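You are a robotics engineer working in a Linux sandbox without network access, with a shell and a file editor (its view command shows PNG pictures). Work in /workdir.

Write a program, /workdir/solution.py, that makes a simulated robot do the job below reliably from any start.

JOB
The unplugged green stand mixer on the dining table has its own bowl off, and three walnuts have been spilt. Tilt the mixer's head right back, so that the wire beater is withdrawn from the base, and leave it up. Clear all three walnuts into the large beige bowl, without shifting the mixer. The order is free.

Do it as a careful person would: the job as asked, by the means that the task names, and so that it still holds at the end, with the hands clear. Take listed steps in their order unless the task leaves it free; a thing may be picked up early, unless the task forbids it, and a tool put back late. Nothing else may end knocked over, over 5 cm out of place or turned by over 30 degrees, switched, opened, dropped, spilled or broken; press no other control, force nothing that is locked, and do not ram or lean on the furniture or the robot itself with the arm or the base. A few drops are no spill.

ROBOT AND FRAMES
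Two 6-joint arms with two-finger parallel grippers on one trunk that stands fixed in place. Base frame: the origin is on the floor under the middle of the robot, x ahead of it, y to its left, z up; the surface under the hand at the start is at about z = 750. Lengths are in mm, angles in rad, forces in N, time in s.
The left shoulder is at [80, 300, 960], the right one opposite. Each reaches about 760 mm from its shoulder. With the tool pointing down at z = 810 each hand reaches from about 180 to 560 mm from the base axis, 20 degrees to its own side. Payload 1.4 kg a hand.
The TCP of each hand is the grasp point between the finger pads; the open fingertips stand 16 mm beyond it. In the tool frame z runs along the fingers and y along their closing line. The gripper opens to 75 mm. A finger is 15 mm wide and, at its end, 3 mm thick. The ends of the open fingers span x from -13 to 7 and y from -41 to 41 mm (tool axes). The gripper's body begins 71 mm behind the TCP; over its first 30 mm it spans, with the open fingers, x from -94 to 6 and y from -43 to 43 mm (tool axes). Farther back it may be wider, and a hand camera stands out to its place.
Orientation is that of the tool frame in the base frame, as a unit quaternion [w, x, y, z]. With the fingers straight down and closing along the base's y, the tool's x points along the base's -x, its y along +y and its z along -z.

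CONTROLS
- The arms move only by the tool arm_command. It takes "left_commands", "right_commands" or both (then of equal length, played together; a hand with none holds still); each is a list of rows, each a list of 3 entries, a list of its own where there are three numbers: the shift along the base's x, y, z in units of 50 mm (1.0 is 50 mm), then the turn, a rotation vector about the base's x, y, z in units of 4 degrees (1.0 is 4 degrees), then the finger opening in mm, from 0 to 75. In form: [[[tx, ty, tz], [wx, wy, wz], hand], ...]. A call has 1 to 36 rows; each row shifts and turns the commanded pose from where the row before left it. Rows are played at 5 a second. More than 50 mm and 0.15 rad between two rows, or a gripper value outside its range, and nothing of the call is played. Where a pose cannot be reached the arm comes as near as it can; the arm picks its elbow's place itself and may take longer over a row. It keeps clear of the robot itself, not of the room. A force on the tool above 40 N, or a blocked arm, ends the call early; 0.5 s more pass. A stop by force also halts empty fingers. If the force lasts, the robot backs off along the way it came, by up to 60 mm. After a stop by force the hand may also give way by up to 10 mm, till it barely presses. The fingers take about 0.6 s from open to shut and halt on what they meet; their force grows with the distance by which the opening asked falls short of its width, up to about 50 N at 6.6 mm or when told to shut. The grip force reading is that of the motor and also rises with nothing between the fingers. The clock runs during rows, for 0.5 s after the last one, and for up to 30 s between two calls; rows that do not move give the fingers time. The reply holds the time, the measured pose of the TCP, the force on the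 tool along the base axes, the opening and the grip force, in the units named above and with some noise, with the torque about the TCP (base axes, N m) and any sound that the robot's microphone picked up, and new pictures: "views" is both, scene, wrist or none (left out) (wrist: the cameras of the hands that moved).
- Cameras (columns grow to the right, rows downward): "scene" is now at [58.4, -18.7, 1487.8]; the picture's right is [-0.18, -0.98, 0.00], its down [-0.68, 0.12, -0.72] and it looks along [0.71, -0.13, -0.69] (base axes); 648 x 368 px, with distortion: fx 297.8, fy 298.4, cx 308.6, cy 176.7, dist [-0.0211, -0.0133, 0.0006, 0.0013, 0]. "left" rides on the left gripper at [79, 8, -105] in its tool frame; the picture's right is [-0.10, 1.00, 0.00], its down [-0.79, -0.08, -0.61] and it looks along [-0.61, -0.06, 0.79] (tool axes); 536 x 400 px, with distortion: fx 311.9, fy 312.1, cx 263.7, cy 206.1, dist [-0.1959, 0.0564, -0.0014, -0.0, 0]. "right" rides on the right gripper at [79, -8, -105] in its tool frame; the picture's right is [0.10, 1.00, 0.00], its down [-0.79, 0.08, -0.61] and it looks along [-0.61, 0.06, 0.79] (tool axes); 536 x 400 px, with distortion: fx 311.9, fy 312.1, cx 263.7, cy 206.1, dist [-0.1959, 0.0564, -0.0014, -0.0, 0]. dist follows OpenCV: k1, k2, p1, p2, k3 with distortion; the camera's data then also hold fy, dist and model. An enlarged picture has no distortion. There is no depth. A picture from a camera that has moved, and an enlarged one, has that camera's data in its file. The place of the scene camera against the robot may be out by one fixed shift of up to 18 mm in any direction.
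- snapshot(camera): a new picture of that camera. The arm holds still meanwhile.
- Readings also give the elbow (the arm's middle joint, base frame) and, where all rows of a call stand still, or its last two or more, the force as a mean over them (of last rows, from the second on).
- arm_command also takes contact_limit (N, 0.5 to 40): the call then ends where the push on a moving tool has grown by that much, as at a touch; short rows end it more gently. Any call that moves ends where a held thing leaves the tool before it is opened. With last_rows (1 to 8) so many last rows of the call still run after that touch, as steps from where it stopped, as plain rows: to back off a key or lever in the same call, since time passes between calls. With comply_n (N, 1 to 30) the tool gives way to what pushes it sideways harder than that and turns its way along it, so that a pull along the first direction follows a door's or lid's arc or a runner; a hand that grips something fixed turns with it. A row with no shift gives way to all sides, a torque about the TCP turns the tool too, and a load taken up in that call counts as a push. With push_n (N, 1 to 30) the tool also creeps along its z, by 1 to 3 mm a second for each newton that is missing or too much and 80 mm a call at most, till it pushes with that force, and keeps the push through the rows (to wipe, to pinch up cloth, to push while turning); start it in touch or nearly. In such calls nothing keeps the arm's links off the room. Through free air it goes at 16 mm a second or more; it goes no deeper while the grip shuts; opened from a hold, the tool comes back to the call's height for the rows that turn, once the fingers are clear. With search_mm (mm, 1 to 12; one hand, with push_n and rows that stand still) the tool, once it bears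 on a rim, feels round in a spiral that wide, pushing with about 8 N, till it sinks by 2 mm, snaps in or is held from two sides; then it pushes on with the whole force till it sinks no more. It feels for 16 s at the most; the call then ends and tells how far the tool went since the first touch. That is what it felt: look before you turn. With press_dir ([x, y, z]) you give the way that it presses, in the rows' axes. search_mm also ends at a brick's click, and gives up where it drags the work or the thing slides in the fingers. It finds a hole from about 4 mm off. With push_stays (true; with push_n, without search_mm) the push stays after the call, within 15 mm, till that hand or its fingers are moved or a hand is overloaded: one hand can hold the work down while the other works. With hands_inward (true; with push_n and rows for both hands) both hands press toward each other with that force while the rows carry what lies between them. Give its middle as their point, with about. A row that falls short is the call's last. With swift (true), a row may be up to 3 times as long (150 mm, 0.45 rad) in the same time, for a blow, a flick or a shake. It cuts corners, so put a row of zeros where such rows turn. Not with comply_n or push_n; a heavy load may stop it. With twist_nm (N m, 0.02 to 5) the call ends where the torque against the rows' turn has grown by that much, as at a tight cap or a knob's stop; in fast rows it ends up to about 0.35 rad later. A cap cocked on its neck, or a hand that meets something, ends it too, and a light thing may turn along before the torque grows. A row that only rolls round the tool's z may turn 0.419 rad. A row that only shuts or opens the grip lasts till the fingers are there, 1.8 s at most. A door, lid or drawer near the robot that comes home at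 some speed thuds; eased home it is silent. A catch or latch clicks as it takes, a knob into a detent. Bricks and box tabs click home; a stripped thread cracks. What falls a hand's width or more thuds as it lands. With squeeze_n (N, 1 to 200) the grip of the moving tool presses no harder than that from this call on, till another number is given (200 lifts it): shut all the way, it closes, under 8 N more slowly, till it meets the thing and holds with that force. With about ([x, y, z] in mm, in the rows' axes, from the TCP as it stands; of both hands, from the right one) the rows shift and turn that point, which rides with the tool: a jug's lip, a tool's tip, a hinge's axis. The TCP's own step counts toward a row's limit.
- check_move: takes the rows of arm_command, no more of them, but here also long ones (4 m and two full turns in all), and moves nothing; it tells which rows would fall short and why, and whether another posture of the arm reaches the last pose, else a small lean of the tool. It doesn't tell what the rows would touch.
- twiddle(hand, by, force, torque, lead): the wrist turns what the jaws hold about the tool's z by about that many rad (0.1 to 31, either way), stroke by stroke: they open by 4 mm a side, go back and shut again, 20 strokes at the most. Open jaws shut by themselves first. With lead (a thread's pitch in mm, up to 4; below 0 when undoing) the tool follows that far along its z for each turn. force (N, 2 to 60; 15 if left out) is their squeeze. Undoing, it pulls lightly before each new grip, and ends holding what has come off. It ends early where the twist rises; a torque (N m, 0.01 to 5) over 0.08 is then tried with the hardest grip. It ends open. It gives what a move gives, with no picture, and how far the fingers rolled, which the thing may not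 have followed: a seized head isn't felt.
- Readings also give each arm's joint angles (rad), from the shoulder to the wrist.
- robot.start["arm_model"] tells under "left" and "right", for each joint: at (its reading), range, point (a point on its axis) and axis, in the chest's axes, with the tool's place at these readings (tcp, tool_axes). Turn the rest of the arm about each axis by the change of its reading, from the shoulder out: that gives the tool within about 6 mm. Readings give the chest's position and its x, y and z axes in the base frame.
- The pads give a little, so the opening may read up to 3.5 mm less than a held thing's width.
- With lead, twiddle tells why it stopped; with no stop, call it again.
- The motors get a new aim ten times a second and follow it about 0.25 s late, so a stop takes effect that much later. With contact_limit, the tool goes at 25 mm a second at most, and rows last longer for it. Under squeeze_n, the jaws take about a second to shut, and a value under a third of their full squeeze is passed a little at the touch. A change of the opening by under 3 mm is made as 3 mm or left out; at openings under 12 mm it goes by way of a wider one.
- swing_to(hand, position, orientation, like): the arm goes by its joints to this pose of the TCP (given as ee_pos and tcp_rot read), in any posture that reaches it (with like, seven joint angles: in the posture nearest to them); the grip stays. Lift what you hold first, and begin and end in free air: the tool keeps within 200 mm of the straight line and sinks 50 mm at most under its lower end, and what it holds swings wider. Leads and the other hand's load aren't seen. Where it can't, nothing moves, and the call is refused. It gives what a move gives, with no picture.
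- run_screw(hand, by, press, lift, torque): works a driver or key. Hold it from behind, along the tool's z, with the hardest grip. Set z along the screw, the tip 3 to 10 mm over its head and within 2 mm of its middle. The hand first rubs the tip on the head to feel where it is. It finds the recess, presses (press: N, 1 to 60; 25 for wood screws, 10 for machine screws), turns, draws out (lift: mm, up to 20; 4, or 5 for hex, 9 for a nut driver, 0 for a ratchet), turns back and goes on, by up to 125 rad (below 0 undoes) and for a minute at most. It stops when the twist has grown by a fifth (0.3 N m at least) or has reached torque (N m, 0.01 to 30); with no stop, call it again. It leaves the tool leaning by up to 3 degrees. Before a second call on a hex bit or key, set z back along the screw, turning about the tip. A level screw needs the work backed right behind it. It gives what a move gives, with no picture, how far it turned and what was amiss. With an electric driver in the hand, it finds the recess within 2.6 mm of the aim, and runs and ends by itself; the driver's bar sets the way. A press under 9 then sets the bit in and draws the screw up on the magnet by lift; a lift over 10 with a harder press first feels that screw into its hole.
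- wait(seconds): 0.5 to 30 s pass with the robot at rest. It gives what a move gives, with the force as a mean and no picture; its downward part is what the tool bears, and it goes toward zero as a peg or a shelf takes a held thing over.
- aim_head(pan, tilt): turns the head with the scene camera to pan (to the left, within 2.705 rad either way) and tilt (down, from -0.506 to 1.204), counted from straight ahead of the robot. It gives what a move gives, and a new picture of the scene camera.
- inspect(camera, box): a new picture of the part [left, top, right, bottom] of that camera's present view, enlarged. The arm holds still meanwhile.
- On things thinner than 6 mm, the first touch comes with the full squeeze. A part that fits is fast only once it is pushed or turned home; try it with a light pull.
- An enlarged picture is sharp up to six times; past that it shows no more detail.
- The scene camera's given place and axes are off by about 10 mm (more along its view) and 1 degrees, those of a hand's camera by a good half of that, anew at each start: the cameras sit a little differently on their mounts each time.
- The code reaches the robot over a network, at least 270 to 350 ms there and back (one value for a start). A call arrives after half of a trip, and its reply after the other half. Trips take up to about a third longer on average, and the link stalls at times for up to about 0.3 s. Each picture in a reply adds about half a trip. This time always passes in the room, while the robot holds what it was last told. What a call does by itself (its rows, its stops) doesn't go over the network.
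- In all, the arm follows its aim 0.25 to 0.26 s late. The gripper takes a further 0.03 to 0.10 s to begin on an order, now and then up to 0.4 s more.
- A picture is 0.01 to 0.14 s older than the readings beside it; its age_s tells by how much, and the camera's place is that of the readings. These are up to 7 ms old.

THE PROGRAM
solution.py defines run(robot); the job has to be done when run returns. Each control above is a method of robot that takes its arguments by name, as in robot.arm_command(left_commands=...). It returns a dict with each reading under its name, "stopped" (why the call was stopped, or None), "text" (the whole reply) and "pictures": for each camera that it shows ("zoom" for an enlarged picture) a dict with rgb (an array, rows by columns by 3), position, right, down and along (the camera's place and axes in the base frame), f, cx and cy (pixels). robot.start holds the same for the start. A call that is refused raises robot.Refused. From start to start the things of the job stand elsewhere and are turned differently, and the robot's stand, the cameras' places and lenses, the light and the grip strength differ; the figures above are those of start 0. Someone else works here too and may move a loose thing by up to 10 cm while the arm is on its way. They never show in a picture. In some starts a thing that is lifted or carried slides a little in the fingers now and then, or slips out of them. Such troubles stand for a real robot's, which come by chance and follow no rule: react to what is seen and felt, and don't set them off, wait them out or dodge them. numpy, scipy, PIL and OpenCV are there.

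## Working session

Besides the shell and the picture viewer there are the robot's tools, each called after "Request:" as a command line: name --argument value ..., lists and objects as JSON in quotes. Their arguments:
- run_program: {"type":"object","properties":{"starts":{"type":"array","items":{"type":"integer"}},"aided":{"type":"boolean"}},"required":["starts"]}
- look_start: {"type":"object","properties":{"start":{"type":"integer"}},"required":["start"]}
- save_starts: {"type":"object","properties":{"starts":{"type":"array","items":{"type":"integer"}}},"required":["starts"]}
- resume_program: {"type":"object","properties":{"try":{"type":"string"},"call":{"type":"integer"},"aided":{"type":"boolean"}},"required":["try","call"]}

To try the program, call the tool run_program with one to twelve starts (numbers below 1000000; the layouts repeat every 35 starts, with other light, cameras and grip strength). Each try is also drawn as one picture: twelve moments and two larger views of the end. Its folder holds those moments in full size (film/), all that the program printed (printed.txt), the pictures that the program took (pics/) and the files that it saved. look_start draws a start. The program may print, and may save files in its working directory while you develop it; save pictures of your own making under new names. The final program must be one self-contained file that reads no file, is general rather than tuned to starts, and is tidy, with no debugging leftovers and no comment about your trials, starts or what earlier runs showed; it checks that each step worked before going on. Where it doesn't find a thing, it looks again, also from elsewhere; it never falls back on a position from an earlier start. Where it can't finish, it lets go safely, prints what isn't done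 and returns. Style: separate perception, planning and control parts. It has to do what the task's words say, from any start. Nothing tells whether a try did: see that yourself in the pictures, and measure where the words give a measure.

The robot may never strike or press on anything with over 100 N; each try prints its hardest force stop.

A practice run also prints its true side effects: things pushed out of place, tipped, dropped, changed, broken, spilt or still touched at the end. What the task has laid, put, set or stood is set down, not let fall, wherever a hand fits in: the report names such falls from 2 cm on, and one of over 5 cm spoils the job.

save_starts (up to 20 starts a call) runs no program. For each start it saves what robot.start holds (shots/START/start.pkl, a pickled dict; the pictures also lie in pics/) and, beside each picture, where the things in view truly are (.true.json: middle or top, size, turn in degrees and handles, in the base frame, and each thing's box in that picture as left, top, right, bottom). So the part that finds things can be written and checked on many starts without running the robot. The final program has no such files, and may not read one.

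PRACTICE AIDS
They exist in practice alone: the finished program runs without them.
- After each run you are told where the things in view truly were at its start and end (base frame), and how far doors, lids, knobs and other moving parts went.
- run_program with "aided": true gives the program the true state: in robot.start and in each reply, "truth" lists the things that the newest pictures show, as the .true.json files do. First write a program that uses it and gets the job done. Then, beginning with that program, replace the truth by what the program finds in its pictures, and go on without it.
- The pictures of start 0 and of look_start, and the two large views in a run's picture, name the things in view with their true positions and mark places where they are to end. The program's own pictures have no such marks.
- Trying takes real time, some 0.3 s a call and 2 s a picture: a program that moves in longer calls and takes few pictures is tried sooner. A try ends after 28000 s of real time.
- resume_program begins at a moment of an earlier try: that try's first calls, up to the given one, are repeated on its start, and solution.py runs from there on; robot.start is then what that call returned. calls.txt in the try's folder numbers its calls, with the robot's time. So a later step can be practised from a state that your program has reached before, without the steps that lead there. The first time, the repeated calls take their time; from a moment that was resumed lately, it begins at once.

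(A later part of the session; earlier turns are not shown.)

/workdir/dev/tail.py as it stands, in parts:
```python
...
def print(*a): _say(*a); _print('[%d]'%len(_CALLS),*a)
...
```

Request:
run_program --starts '[236,237,238,239,240,241,242,243,244,245,246,256]'

```text
start 236: the program ran to its end; ended at 308 s after 122 calls; force stops 0; side effects: none; picture: runs/027_start236/film.png
truly, at the start (base frame, mm): stand mixer head middle [681.0, 0.0, 1036.0], turned to -0.0 degrees (shut 0.0, open 50.0); walnut middle [540.0, -70.0, 800.0], turned 0.0 degrees; batter bowl middle [477.0, 324.0, 796.0], turned -95.0 degrees; walnut middle [540.0, 70.0, 800.0], turned 0.0 degrees; walnut middle [560.0, 0.0, 806.0], turned 0.0 degrees; stand mixer beater middle [600.0, 0.0, 881.0], turned to 0.0 degrees (shut 0.0, open 180.0); stand mixer middle [670.0, 0.0, 862.0], turned -90.0 degrees; stand mixer speed dial middle [755.0, -73.0, 1038.0], turned to 0.0 degrees (shut 0.0, open 120.0)
truly, at the end (base frame, mm): stand mixer head middle [766.0, 0.0, 1112.0], turned to 49.9 degrees (shut 0.0, open 50.0); walnut middle [455.0, 326.0, 771.0], turned 28.0 degrees; batter bowl middle [477.0, 324.0, 796.0], turned -95.0 degrees; walnut middle [492.0, 325.0, 773.0], turned 25.0 degrees; walnut middle [481.0, 366.0, 772.0], turned -106.0 degrees
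truly, parts that move: stand mixer head turns from 0 (shut) to 50 (open) degrees: -0 at the start, -0 to 50 on the way, 49.9 at the end; stand mixer beater turns from 0 (shut) to 180 (open) degrees: 0 at the start, 0 to 0 on the way, 0 at the end; stand mixer speed dial turns from 0 (shut) to 120 (open) degrees: 0 at the start, 0 to 0 on the way, 0 at the end
Done: the head is right back and the walnuts are in the bowl.

start 237: the program ran to its end; ended at 376 s after 160 calls; force stops 0; side effects: none; picture: runs/027_start237/film.png
truly, at the start (base frame, mm): stand mixer head middle [681.0, -100.0, 1036.0], turned to -0.0 degrees (shut 0.0, open 50.0); walnut middle [540.0, -170.0, 800.0], turned 0.0 degrees; batter bowl middle [600.0, 203.0, 796.0], turned -45.0 degrees; walnut middle [540.0, -30.0, 800.0], turned 0.0 degrees; walnut middle [560.0, -100.0, 806.0], turned 0.0 degrees; stand mixer beater middle [600.0, -100.0, 881.0], turned to 0.0 degrees (shut 0.0, open 180.0); stand mixer middle [670.0, -100.0, 862.0], turned -90.0 degrees
truly, at the end (base frame, mm): stand mixer head middle [766.0, -100.0, 1111.0], turned to 49.8 degrees (shut 0.0, open 50.0); walnut middle [561.0, 208.0, 771.0], turned 9.0 degrees; batter bowl middle [600.0, 203.0, 796.0], turned -45.0 degrees; walnut middle [638.0, 184.0, 773.0], turned 94.0 degrees; walnut middle [609.0, 207.0, 773.0], turned 96.0 degrees; stand mixer beater middle [596.0, -100.0, 1074.0], turned to 0.1 degrees (shut 0.0, open 180.0)
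truly, parts that move: stand mixer head turns from 0 (shut) to 50 (open) degrees: -0 at the start, -0 to 50 on the way, 49.8 at the end; stand mixer beater turns from 0 (shut) to 180 (open) degrees: 0 at the start, 0 to 0.1 on the way, 0.1 at the end; stand mixer speed dial turns from 0 (shut) to 120 (open) degrees: 0 at the start, 0 to 0 on the way, 0 at the end
Done: the head is right back and the walnuts are in the bowl.

start 238: the program ran to its end; ended at 390 s after 167 calls; force stops 0; side effects: none; picture: runs/027_start238/film.png
truly, at the start (base frame, mm): stand mixer head middle [731.0, -50.0, 1036.0], turned to -0.0 degrees (shut 0.0, open 50.0); walnut middle [590.0, -120.0, 800.0], turned 0.0 degrees; batter bowl middle [513.0, 271.0, 796.0], turned 140.0 degrees; walnut middle [590.0, 20.0, 800.0], turned 0.0 degrees; walnut middle [610.0, -50.0, 806.0], turned 0.0 degrees; stand mixer beater middle [650.0, -50.0, 881.0], turned to 0.0 degrees (shut 0.0, open 180.0); stand mixer middle [720.0, -50.0, 862.0], turned -90.0 degrees
truly, at the end (base frame, mm): stand mixer head middle [816.0, -50.0, 1112.0], turned to 49.9 degrees (shut 0.0, open 50.0); walnut middle [492.0, 277.0, 771.0], turned 22.0 degrees; batter bowl middle [513.0, 271.0, 796.0], turned 140.0 degrees; walnut middle [527.0, 268.0, 771.0], turned 44.0 degrees; walnut middle [504.0, 239.0, 771.0], turned 112.0 degrees
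truly, parts that move: stand mixer head turns from 0 (shut) to 50 (open) degrees: -0 at the start, -0 to 50 on the way, 49.9 at the end; stand mixer beater turns from 0 (shut) to 180 (open) degrees: 0 at the start, 0 to 0.1 on the way, 0.1 at the end; stand mixer speed dial turns from 0 (shut) to 120 (open) degrees: 0 at the start, 0 to 0 on the way, 0 at the end
Done: the head is right back and the walnuts are in the bowl.

start 239: the program ran to its end; ended at 330 s after 146 calls; force stops 0; side effects: none; picture: runs/027_start239/film.png
truly, at the start (base frame, mm): stand mixer head middle [623.0, -128.0, 1036.0], turned to -0.0 degrees (shut 0.0, open 50.0); walnut middle [474.0, -78.0, 800.0], turned -45.0 degrees; batter bowl middle [697.0, 178.0, 796.0], turned 29.0 degrees; walnut middle [573.0, 21.0, 800.0], turned -45.0 degrees; walnut middle [537.0, -42.0, 806.0], turned -45.0 degrees; stand mixer speed dial middle [624.0, -232.0, 1038.0], turned to 0.0 degrees (shut 0.0, open 120.0); stand mixer beater middle [566.0, -71.0, 881.0], turned to 0.0 degrees (shut 0.0, open 180.0); stand mixer middle [615.0, -120.0, 862.0], turned -135.0 degrees; stand mixer cord middle [799.0, -273.0, 761.0]
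truly, at the end (base frame, mm): stand mixer head middle [683.0, -188.0, 1112.0], turned to 49.9 degrees (shut 0.0, open 50.0); walnut middle [683.0, 182.0, 771.0], turned -19.0 degrees; batter bowl middle [697.0, 178.0, 796.0], turned 29.0 degrees; walnut middle [714.0, 216.0, 773.0], turned -48.0 degrees; walnut middle [732.0, 159.0, 772.0], turned -170.0 degrees; stand mixer speed dial middle [667.0, -275.0, 1056.0], turned to 0.0 degrees (shut 0.0, open 120.0); stand mixer middle [615.0, -120.0, 862.0], turned -135.0 degrees
truly, parts that move: stand mixer head turns from 0 (shut) to 50 (open) degrees: -0 at the start, -0 to 50 on the way, 49.9 at the end; stand mixer speed dial turns from 0 (shut) to 120 (open) degrees: 0 at the start, 0 to 0 on the way, 0 at the end; stand mixer beater turns from 0 (shut) to 180 (open) degrees: 0 at the start, 0 to 0.1 on the way, 0.1 at the end
Done: the head is right back and the walnuts are in the bowl.

start 240: the program ran to its end; ended at 403 s after 171 calls; force stops 0; side effects: none; picture: runs/027_start240/film.png
truly, at the start (base frame, mm): stand mixer head middle [731.0, -150.0, 1036.0], turned to -0.0 degrees (shut 0.0, open 50.0); walnut middle [590.0, -220.0, 800.0], turned 0.0 degrees; batter bowl middle [583.0, 183.0, 796.0], turned -93.0 degrees; walnut middle [590.0, -80.0, 800.0], turned 0.0 degrees; walnut middle [610.0, -150.0, 806.0], turned 0.0 degrees; stand mixer beater middle [650.0, -150.0, 881.0], turned to 0.0 degrees (shut 0.0, open 180.0); stand mixer middle [720.0, -150.0, 862.0], turned -90.0 degrees
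truly, at the end (base frame, mm): stand mixer head middle [816.0, -150.0, 1112.0], turned to 49.9 degrees (shut 0.0, open 50.0); walnut middle [552.0, 191.0, 771.0], turned 22.0 degrees; batter bowl middle [583.0, 183.0, 796.0], turned -92.0 degrees; walnut middle [584.0, 154.0, 771.0], turned 60.0 degrees; walnut middle [596.0, 218.0, 771.0], turned 18.0 degrees
truly, parts that move: stand mixer head turns from 0 (shut) to 50 (open) degrees: -0 at the start, -0 to 50 on the way, 49.9 at the end; stand mixer beater turns from 0 (shut) to 180 (open) degrees: 0 at the start, 0 to 0.1 on the way, 0.1 at the end; stand mixer speed dial turns from 0 (shut) to 120 (open) degrees: 0 at the start, 0 to 0 on the way, 0 at the end
Done: the head is right back and the walnuts are in the bowl.

start 241: the program ran to its end; ended at 319 s after 132 calls; force stops 0; side effects: none; picture: runs/027_start241/film.png
truly, at the start (base frame, mm): stand mixer head middle [681.0, 0.0, 1036.0], turned to -0.0 degrees (shut 0.0, open 50.0); walnut middle [540.0, -70.0, 800.0], turned 0.0 degrees; batter bowl middle [455.0, 285.0, 796.0], turned 144.0 degrees; walnut middle [540.0, 70.0, 800.0], turned 0.0 degrees; walnut middle [560.0, 0.0, 806.0], turned 0.0 degrees; stand mixer beater middle [600.0, 0.0, 881.0], turned to 0.0 degrees (shut 0.0, open 180.0); stand mixer middle [670.0, 0.0, 862.0], turned -90.0 degrees; stand mixer speed dial middle [755.0, -73.0, 1038.0], turned to 0.0 degrees (shut 0.0, open 120.0)
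truly, at the end (base frame, mm): stand mixer head middle [766.0, 0.0, 1112.0], turned to 49.9 degrees (shut 0.0, open 50.0); walnut middle [436.0, 287.0, 771.0], turned 30.0 degrees; batter bowl middle [455.0, 285.0, 796.0], turned 144.0 degrees; walnut middle [468.0, 281.0, 773.0], turned 27.0 degrees; walnut middle [453.0, 324.0, 772.0], turned -97.0 degrees
truly, parts that move: stand mixer head turns from 0 (shut) to 50 (open) degrees: -0 at the start, -0 to 50 on the way, 49.9 at the end; stand mixer beater turns from 0 (shut) to 180 (open) degrees: 0 at the start, 0 to 0 on the way, 0 at the end; stand mixer speed dial turns from 0 (shut) to 120 (open) degrees: 0 at the start, 0 to 0 on the way, 0 at the end
Done: the head is right back and the walnuts are in the bowl.

start 242: the program ran to its end; ended at 439 s after 196 calls; force stops 0; side effects: none; picture: runs/027_start242/film.png
truly, at the start (base frame, mm): stand mixer head middle [731.0, -150.0, 1036.0], turned to -0.0 degrees (shut 0.0, open 50.0); walnut middle [590.0, -220.0, 800.0], turned 0.0 degrees; batter bowl middle [553.0, 168.0, 796.0], turned -21.0 degrees; walnut middle [590.0, -80.0, 800.0], turned 0.0 degrees; walnut middle [610.0, -150.0, 806.0], turned 0.0 degrees; stand mixer beater middle [650.0, -150.0, 881.0], turned to 0.0 degrees (shut 0.0, open 180.0); stand mixer middle [720.0, -150.0, 862.0], turned -90.0 degrees
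truly, at the end (base frame, mm): stand mixer head middle [816.0, -150.0, 1112.0], turned to 49.9 degrees (shut 0.0, open 50.0); walnut middle [515.0, 180.0, 773.0], turned 10.0 degrees; batter bowl middle [553.0, 168.0, 796.0], turned -21.0 degrees; walnut middle [546.0, 196.0, 772.0], turned 15.0 degrees; walnut middle [549.0, 139.0, 771.0], turned 111.0 degrees
truly, parts that move: stand mixer head turns from 0 (shut) to 50 (open) degrees: -0 at the start, -0 to 50 on the way, 49.9 at the end; stand mixer beater turns from 0 (shut) to 180 (open) degrees: 0 at the start, 0 to 0.1 on the way, 0.1 at the end; stand mixer speed dial turns from 0 (shut) to 120 (open) degrees: 0 at the start, 0 to 0 on the way, 0 at the end
Done: the head is right back and the walnuts are in the bowl.

start 243: the program ran to its end; ended at 339 s after 137 calls; force stops 0; side effects: none; picture: runs/027_start243/film.png
truly, at the start (base frame, mm): stand mixer head middle [681.0, 0.0, 1036.0], turned to -0.0 degrees (shut 0.0, open 50.0); walnut middle [540.0, -70.0, 800.0], turned 0.0 degrees; batter bowl middle [541.0, 291.0, 796.0], turned -18.0 degrees; walnut middle [540.0, 70.0, 800.0], turned 0.0 degrees; walnut middle [560.0, 0.0, 806.0], turned 0.0 degrees; stand mixer beater middle [600.0, 0.0, 881.0], turned to 0.0 degrees (shut 0.0, open 180.0); stand mixer middle [670.0, 0.0, 862.0], turned -90.0 degrees; stand mixer speed dial middle [755.0, -73.0, 1038.0], turned to 0.0 degrees (shut 0.0, open 120.0)
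truly, at the end (base frame, mm): stand mixer head middle [766.0, 0.0, 1112.0], turned to 49.9 degrees (shut 0.0, open 50.0); walnut middle [510.0, 295.0, 771.0], turned 30.0 degrees; batter bowl middle [541.0, 291.0, 796.0], turned -18.0 degrees; walnut middle [543.0, 286.0, 771.0], turned 47.0 degrees; walnut middle [549.0, 328.0, 771.0], turned -107.0 degrees
truly, parts that move: stand mixer head turns from 0 (shut) to 50 (open) degrees: -0 at the start, -0 to 50 on the way, 49.9 at the end; stand mixer beater turns from 0 (shut) to 180 (open) degrees: 0 at the start, 0 to 0 on the way, 0 at the end; stand mixer speed dial turns from 0 (shut) to 120 (open) degrees: 0 at the start, 0 to 0 on the way, 0 at the end
Done: the head is right back and the walnuts are in the bowl.

start 244: the program ran to its end; ended at 419 s after 181 calls; force stops 0; side effects: none; picture: runs/027_start244/film.png
truly, at the start (base frame, mm): stand mixer head middle [731.0, -150.0, 1036.0], turned to -0.0 degrees (shut 0.0, open 50.0); walnut middle [590.0, -220.0, 800.0], turned 0.0 degrees; batter bowl middle [563.0, 157.0, 796.0], turned -66.0 degrees; walnut middle [590.0, -80.0, 800.0], turned 0.0 degrees; walnut middle [610.0, -150.0, 806.0], turned 0.0 degrees; stand mixer beater middle [650.0, -150.0, 881.0], turned to 0.0 degrees (shut 0.0, open 180.0); stand mixer middle [720.0, -150.0, 862.0], turned -90.0 degrees
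truly, at the end (base frame, mm): stand mixer head middle [816.0, -150.0, 1112.0], turned to 49.9 degrees (shut 0.0, open 50.0); walnut middle [534.0, 167.0, 771.0], turned 10.0 degrees; batter bowl middle [563.0, 157.0, 796.0], turned -66.0 degrees; walnut middle [559.0, 125.0, 771.0], turned 87.0 degrees; walnut middle [578.0, 184.0, 773.0], turned 15.0 degrees
truly, parts that move: stand mixer head turns from 0 (shut) to 50 (open) degrees: -0 at the start, -0 to 50 on the way, 49.9 at the end; stand mixer beater turns from 0 (shut) to 180 (open) degrees: 0 at the start, 0 to 0.1 on the way, 0.1 at the end; stand mixer speed dial turns from 0 (shut) to 120 (open) degrees: 0 at the start, 0 to 0 on the way, 0 at the end
Done: the head is right back and the walnuts are in the bowl.

start 245: the program ran to its end; ended at 432 s after 193 calls; force stops 0; side effects: none; picture: runs/027_start245/film.png
truly, at the start (base frame, mm): stand mixer head middle [731.0, -150.0, 1036.0], turned to -0.0 degrees (shut 0.0, open 50.0); walnut middle [590.0, -220.0, 800.0], turned 0.0 degrees; batter bowl middle [575.0, 162.0, 796.0], turned 28.0 degrees; walnut middle [590.0, -80.0, 800.0], turned 0.0 degrees; walnut middle [610.0, -150.0, 806.0], turned 0.0 degrees; stand mixer beater middle [650.0, -150.0, 881.0], turned to 0.0 degrees (shut 0.0, open 180.0); stand mixer middle [720.0, -150.0, 862.0], turned -90.0 degrees
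truly, at the end (base frame, mm): stand mixer head middle [816.0, -150.0, 1112.0], turned to 49.9 degrees (shut 0.0, open 50.0); walnut middle [543.0, 189.0, 773.0], turned 5.0 degrees; batter bowl middle [575.0, 162.0, 796.0], turned 28.0 degrees; walnut middle [555.0, 159.0, 771.0], turned 9.0 degrees; walnut middle [590.0, 198.0, 771.0], turned 20.0 degrees
truly, parts that move: stand mixer head turns from 0 (shut) to 50 (open) degrees: -0 at the start, -0 to 50 on the way, 49.9 at the end; stand mixer beater turns from 0 (shut) to 180 (open) degrees: 0 at the start, 0 to 0.1 on the way, 0.1 at the end; stand mixer speed dial turns from 0 (shut) to 120 (open) degrees: 0 at the start, 0 to 0 on the way, 0 at the end
Done: the head is right back and the walnuts are in the bowl.

start 246: the program ran to its end; ended at 382 s after 158 calls; force stops 0; side effects: none; picture: runs/027_start246/film.png
truly, at the start (base frame, mm): stand mixer head middle [681.0, -100.0, 1036.0], turned to -0.0 degrees (shut 0.0, open 50.0); walnut middle [540.0, -170.0, 800.0], turned 0.0 degrees; batter bowl middle [552.0, 191.0, 796.0], turned -163.0 degrees; walnut middle [540.0, -30.0, 800.0], turned 0.0 degrees; walnut middle [560.0, -100.0, 806.0], turned 0.0 degrees; stand mixer beater middle [600.0, -100.0, 881.0], turned to 0.0 degrees (shut 0.0, open 180.0); stand mixer middle [670.0, -100.0, 862.0], turned -90.0 degrees; stand mixer speed dial middle [755.0, -173.0, 1038.0], turned to 0.0 degrees (shut 0.0, open 120.0)
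truly, at the end (base frame, mm): stand mixer head middle [766.0, -100.0, 1112.0], turned to 49.9 degrees (shut 0.0, open 50.0); walnut middle [533.0, 200.0, 773.0], turned 20.0 degrees; batter bowl middle [554.0, 191.0, 796.0], turned -161.0 degrees; walnut middle [572.0, 191.0, 771.0], turned 86.0 degrees; walnut middle [554.0, 152.0, 771.0], turned 86.0 degrees
truly, parts that move: stand mixer head turns from 0 (shut) to 50 (open) degrees: -0 at the start, -0 to 50 on the way, 49.9 at the end; stand mixer beater turns from 0 (shut) to 180 (open) degrees: 0 at the start, 0 to 0.1 on the way, 0.1 at the end; stand mixer speed dial turns from 0 (shut) to 120 (open) degrees: 0 at the start, 0 to 0 on the way, 0 at the end
Done: the head is right back and the walnuts are in the bowl.

start 256: the program ran to its end; ended at 354 s after 147 calls; force stops 0; side effects: none; picture: runs/027_start256/film.png
truly, at the start (base frame, mm): stand mixer head middle [729.0, 22.0, 1036.0], turned to -0.0 degrees (shut 0.0, open 50.0); walnut middle [679.0, -127.0, 800.0], turned 45.0 degrees; batter bowl middle [387.0, 64.0, 796.0], turned -142.0 degrees; walnut middle [580.0, -28.0, 800.0], turned 45.0 degrees; walnut middle [643.0, -64.0, 806.0], turned 45.0 degrees; stand mixer beater middle [672.0, -35.0, 881.0], turned to 0.0 degrees (shut 0.0, open 180.0); stand mixer plug middle [792.0, 255.0, 771.0], turned 45.0 degrees; stand mixer middle [721.0, 14.0, 862.0], turned -45.0 degrees
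truly, at the end (base frame, mm): stand mixer head middle [789.0, 82.0, 1111.0], turned to 49.6 degrees (shut 0.0, open 50.0); walnut middle [365.0, 44.0, 771.0], turned 68.0 degrees; batter bowl middle [387.0, 64.0, 796.0], turned -142.0 degrees; walnut middle [394.0, 62.0, 773.0], turned 47.0 degrees; walnut middle [365.0, 89.0, 773.0], turned -23.0 degrees; black box lid middle [114.0, 764.0, 870.0], turned -45.0 degrees; black wooden box middle [114.0, 764.0, 806.0], turned -45.0 degrees
truly, parts that move: stand mixer head turns from 0 (shut) to 50 (open) degrees: -0 at the start, -0 to 50 on the way, 49.6 at the end; stand mixer beater turns from 0 (shut) to 180 (open) degrees: 0 at the start, 0 to 0.1 on the way, 0.1 at the end; stand mixer speed dial turns from 0 (shut) to 120 (open) degrees: 0 at the start, 0 to 0 on the way, 0 at the end
Done: the head is right back and the walnuts are in the bowl.
```

```bash
cd /workdir && cmp solution.py dev/solution_final_c.py && echo same && wc -l solution.py && python3 -c "import ast;ast.parse(open('solution.py').read());print('parses')" && ls runs | tail -14 && grep -nE "open\(|pickle|truth|imwrite|\.save\(" solution.py
```

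```text
same
1666 solution.py
parses
026_start234
026_start235
027_start236
027_start237
027_start238
027_start239
027_start240
027_start241
027_start242
027_start243
027_start244
027_start245
027_start246
027_start256
```

View /workdir/runs/027_start256/film.png

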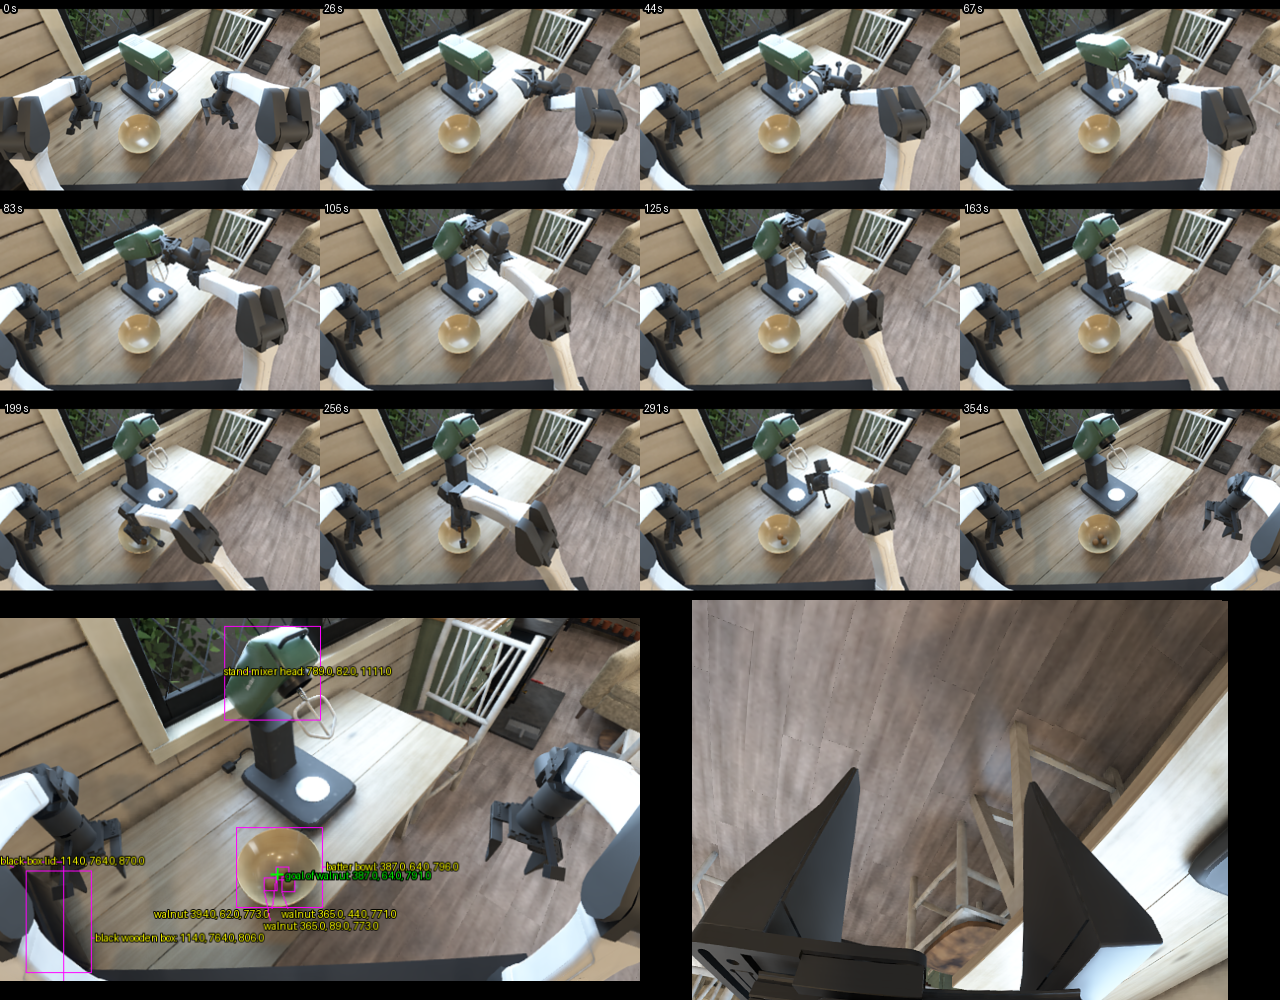

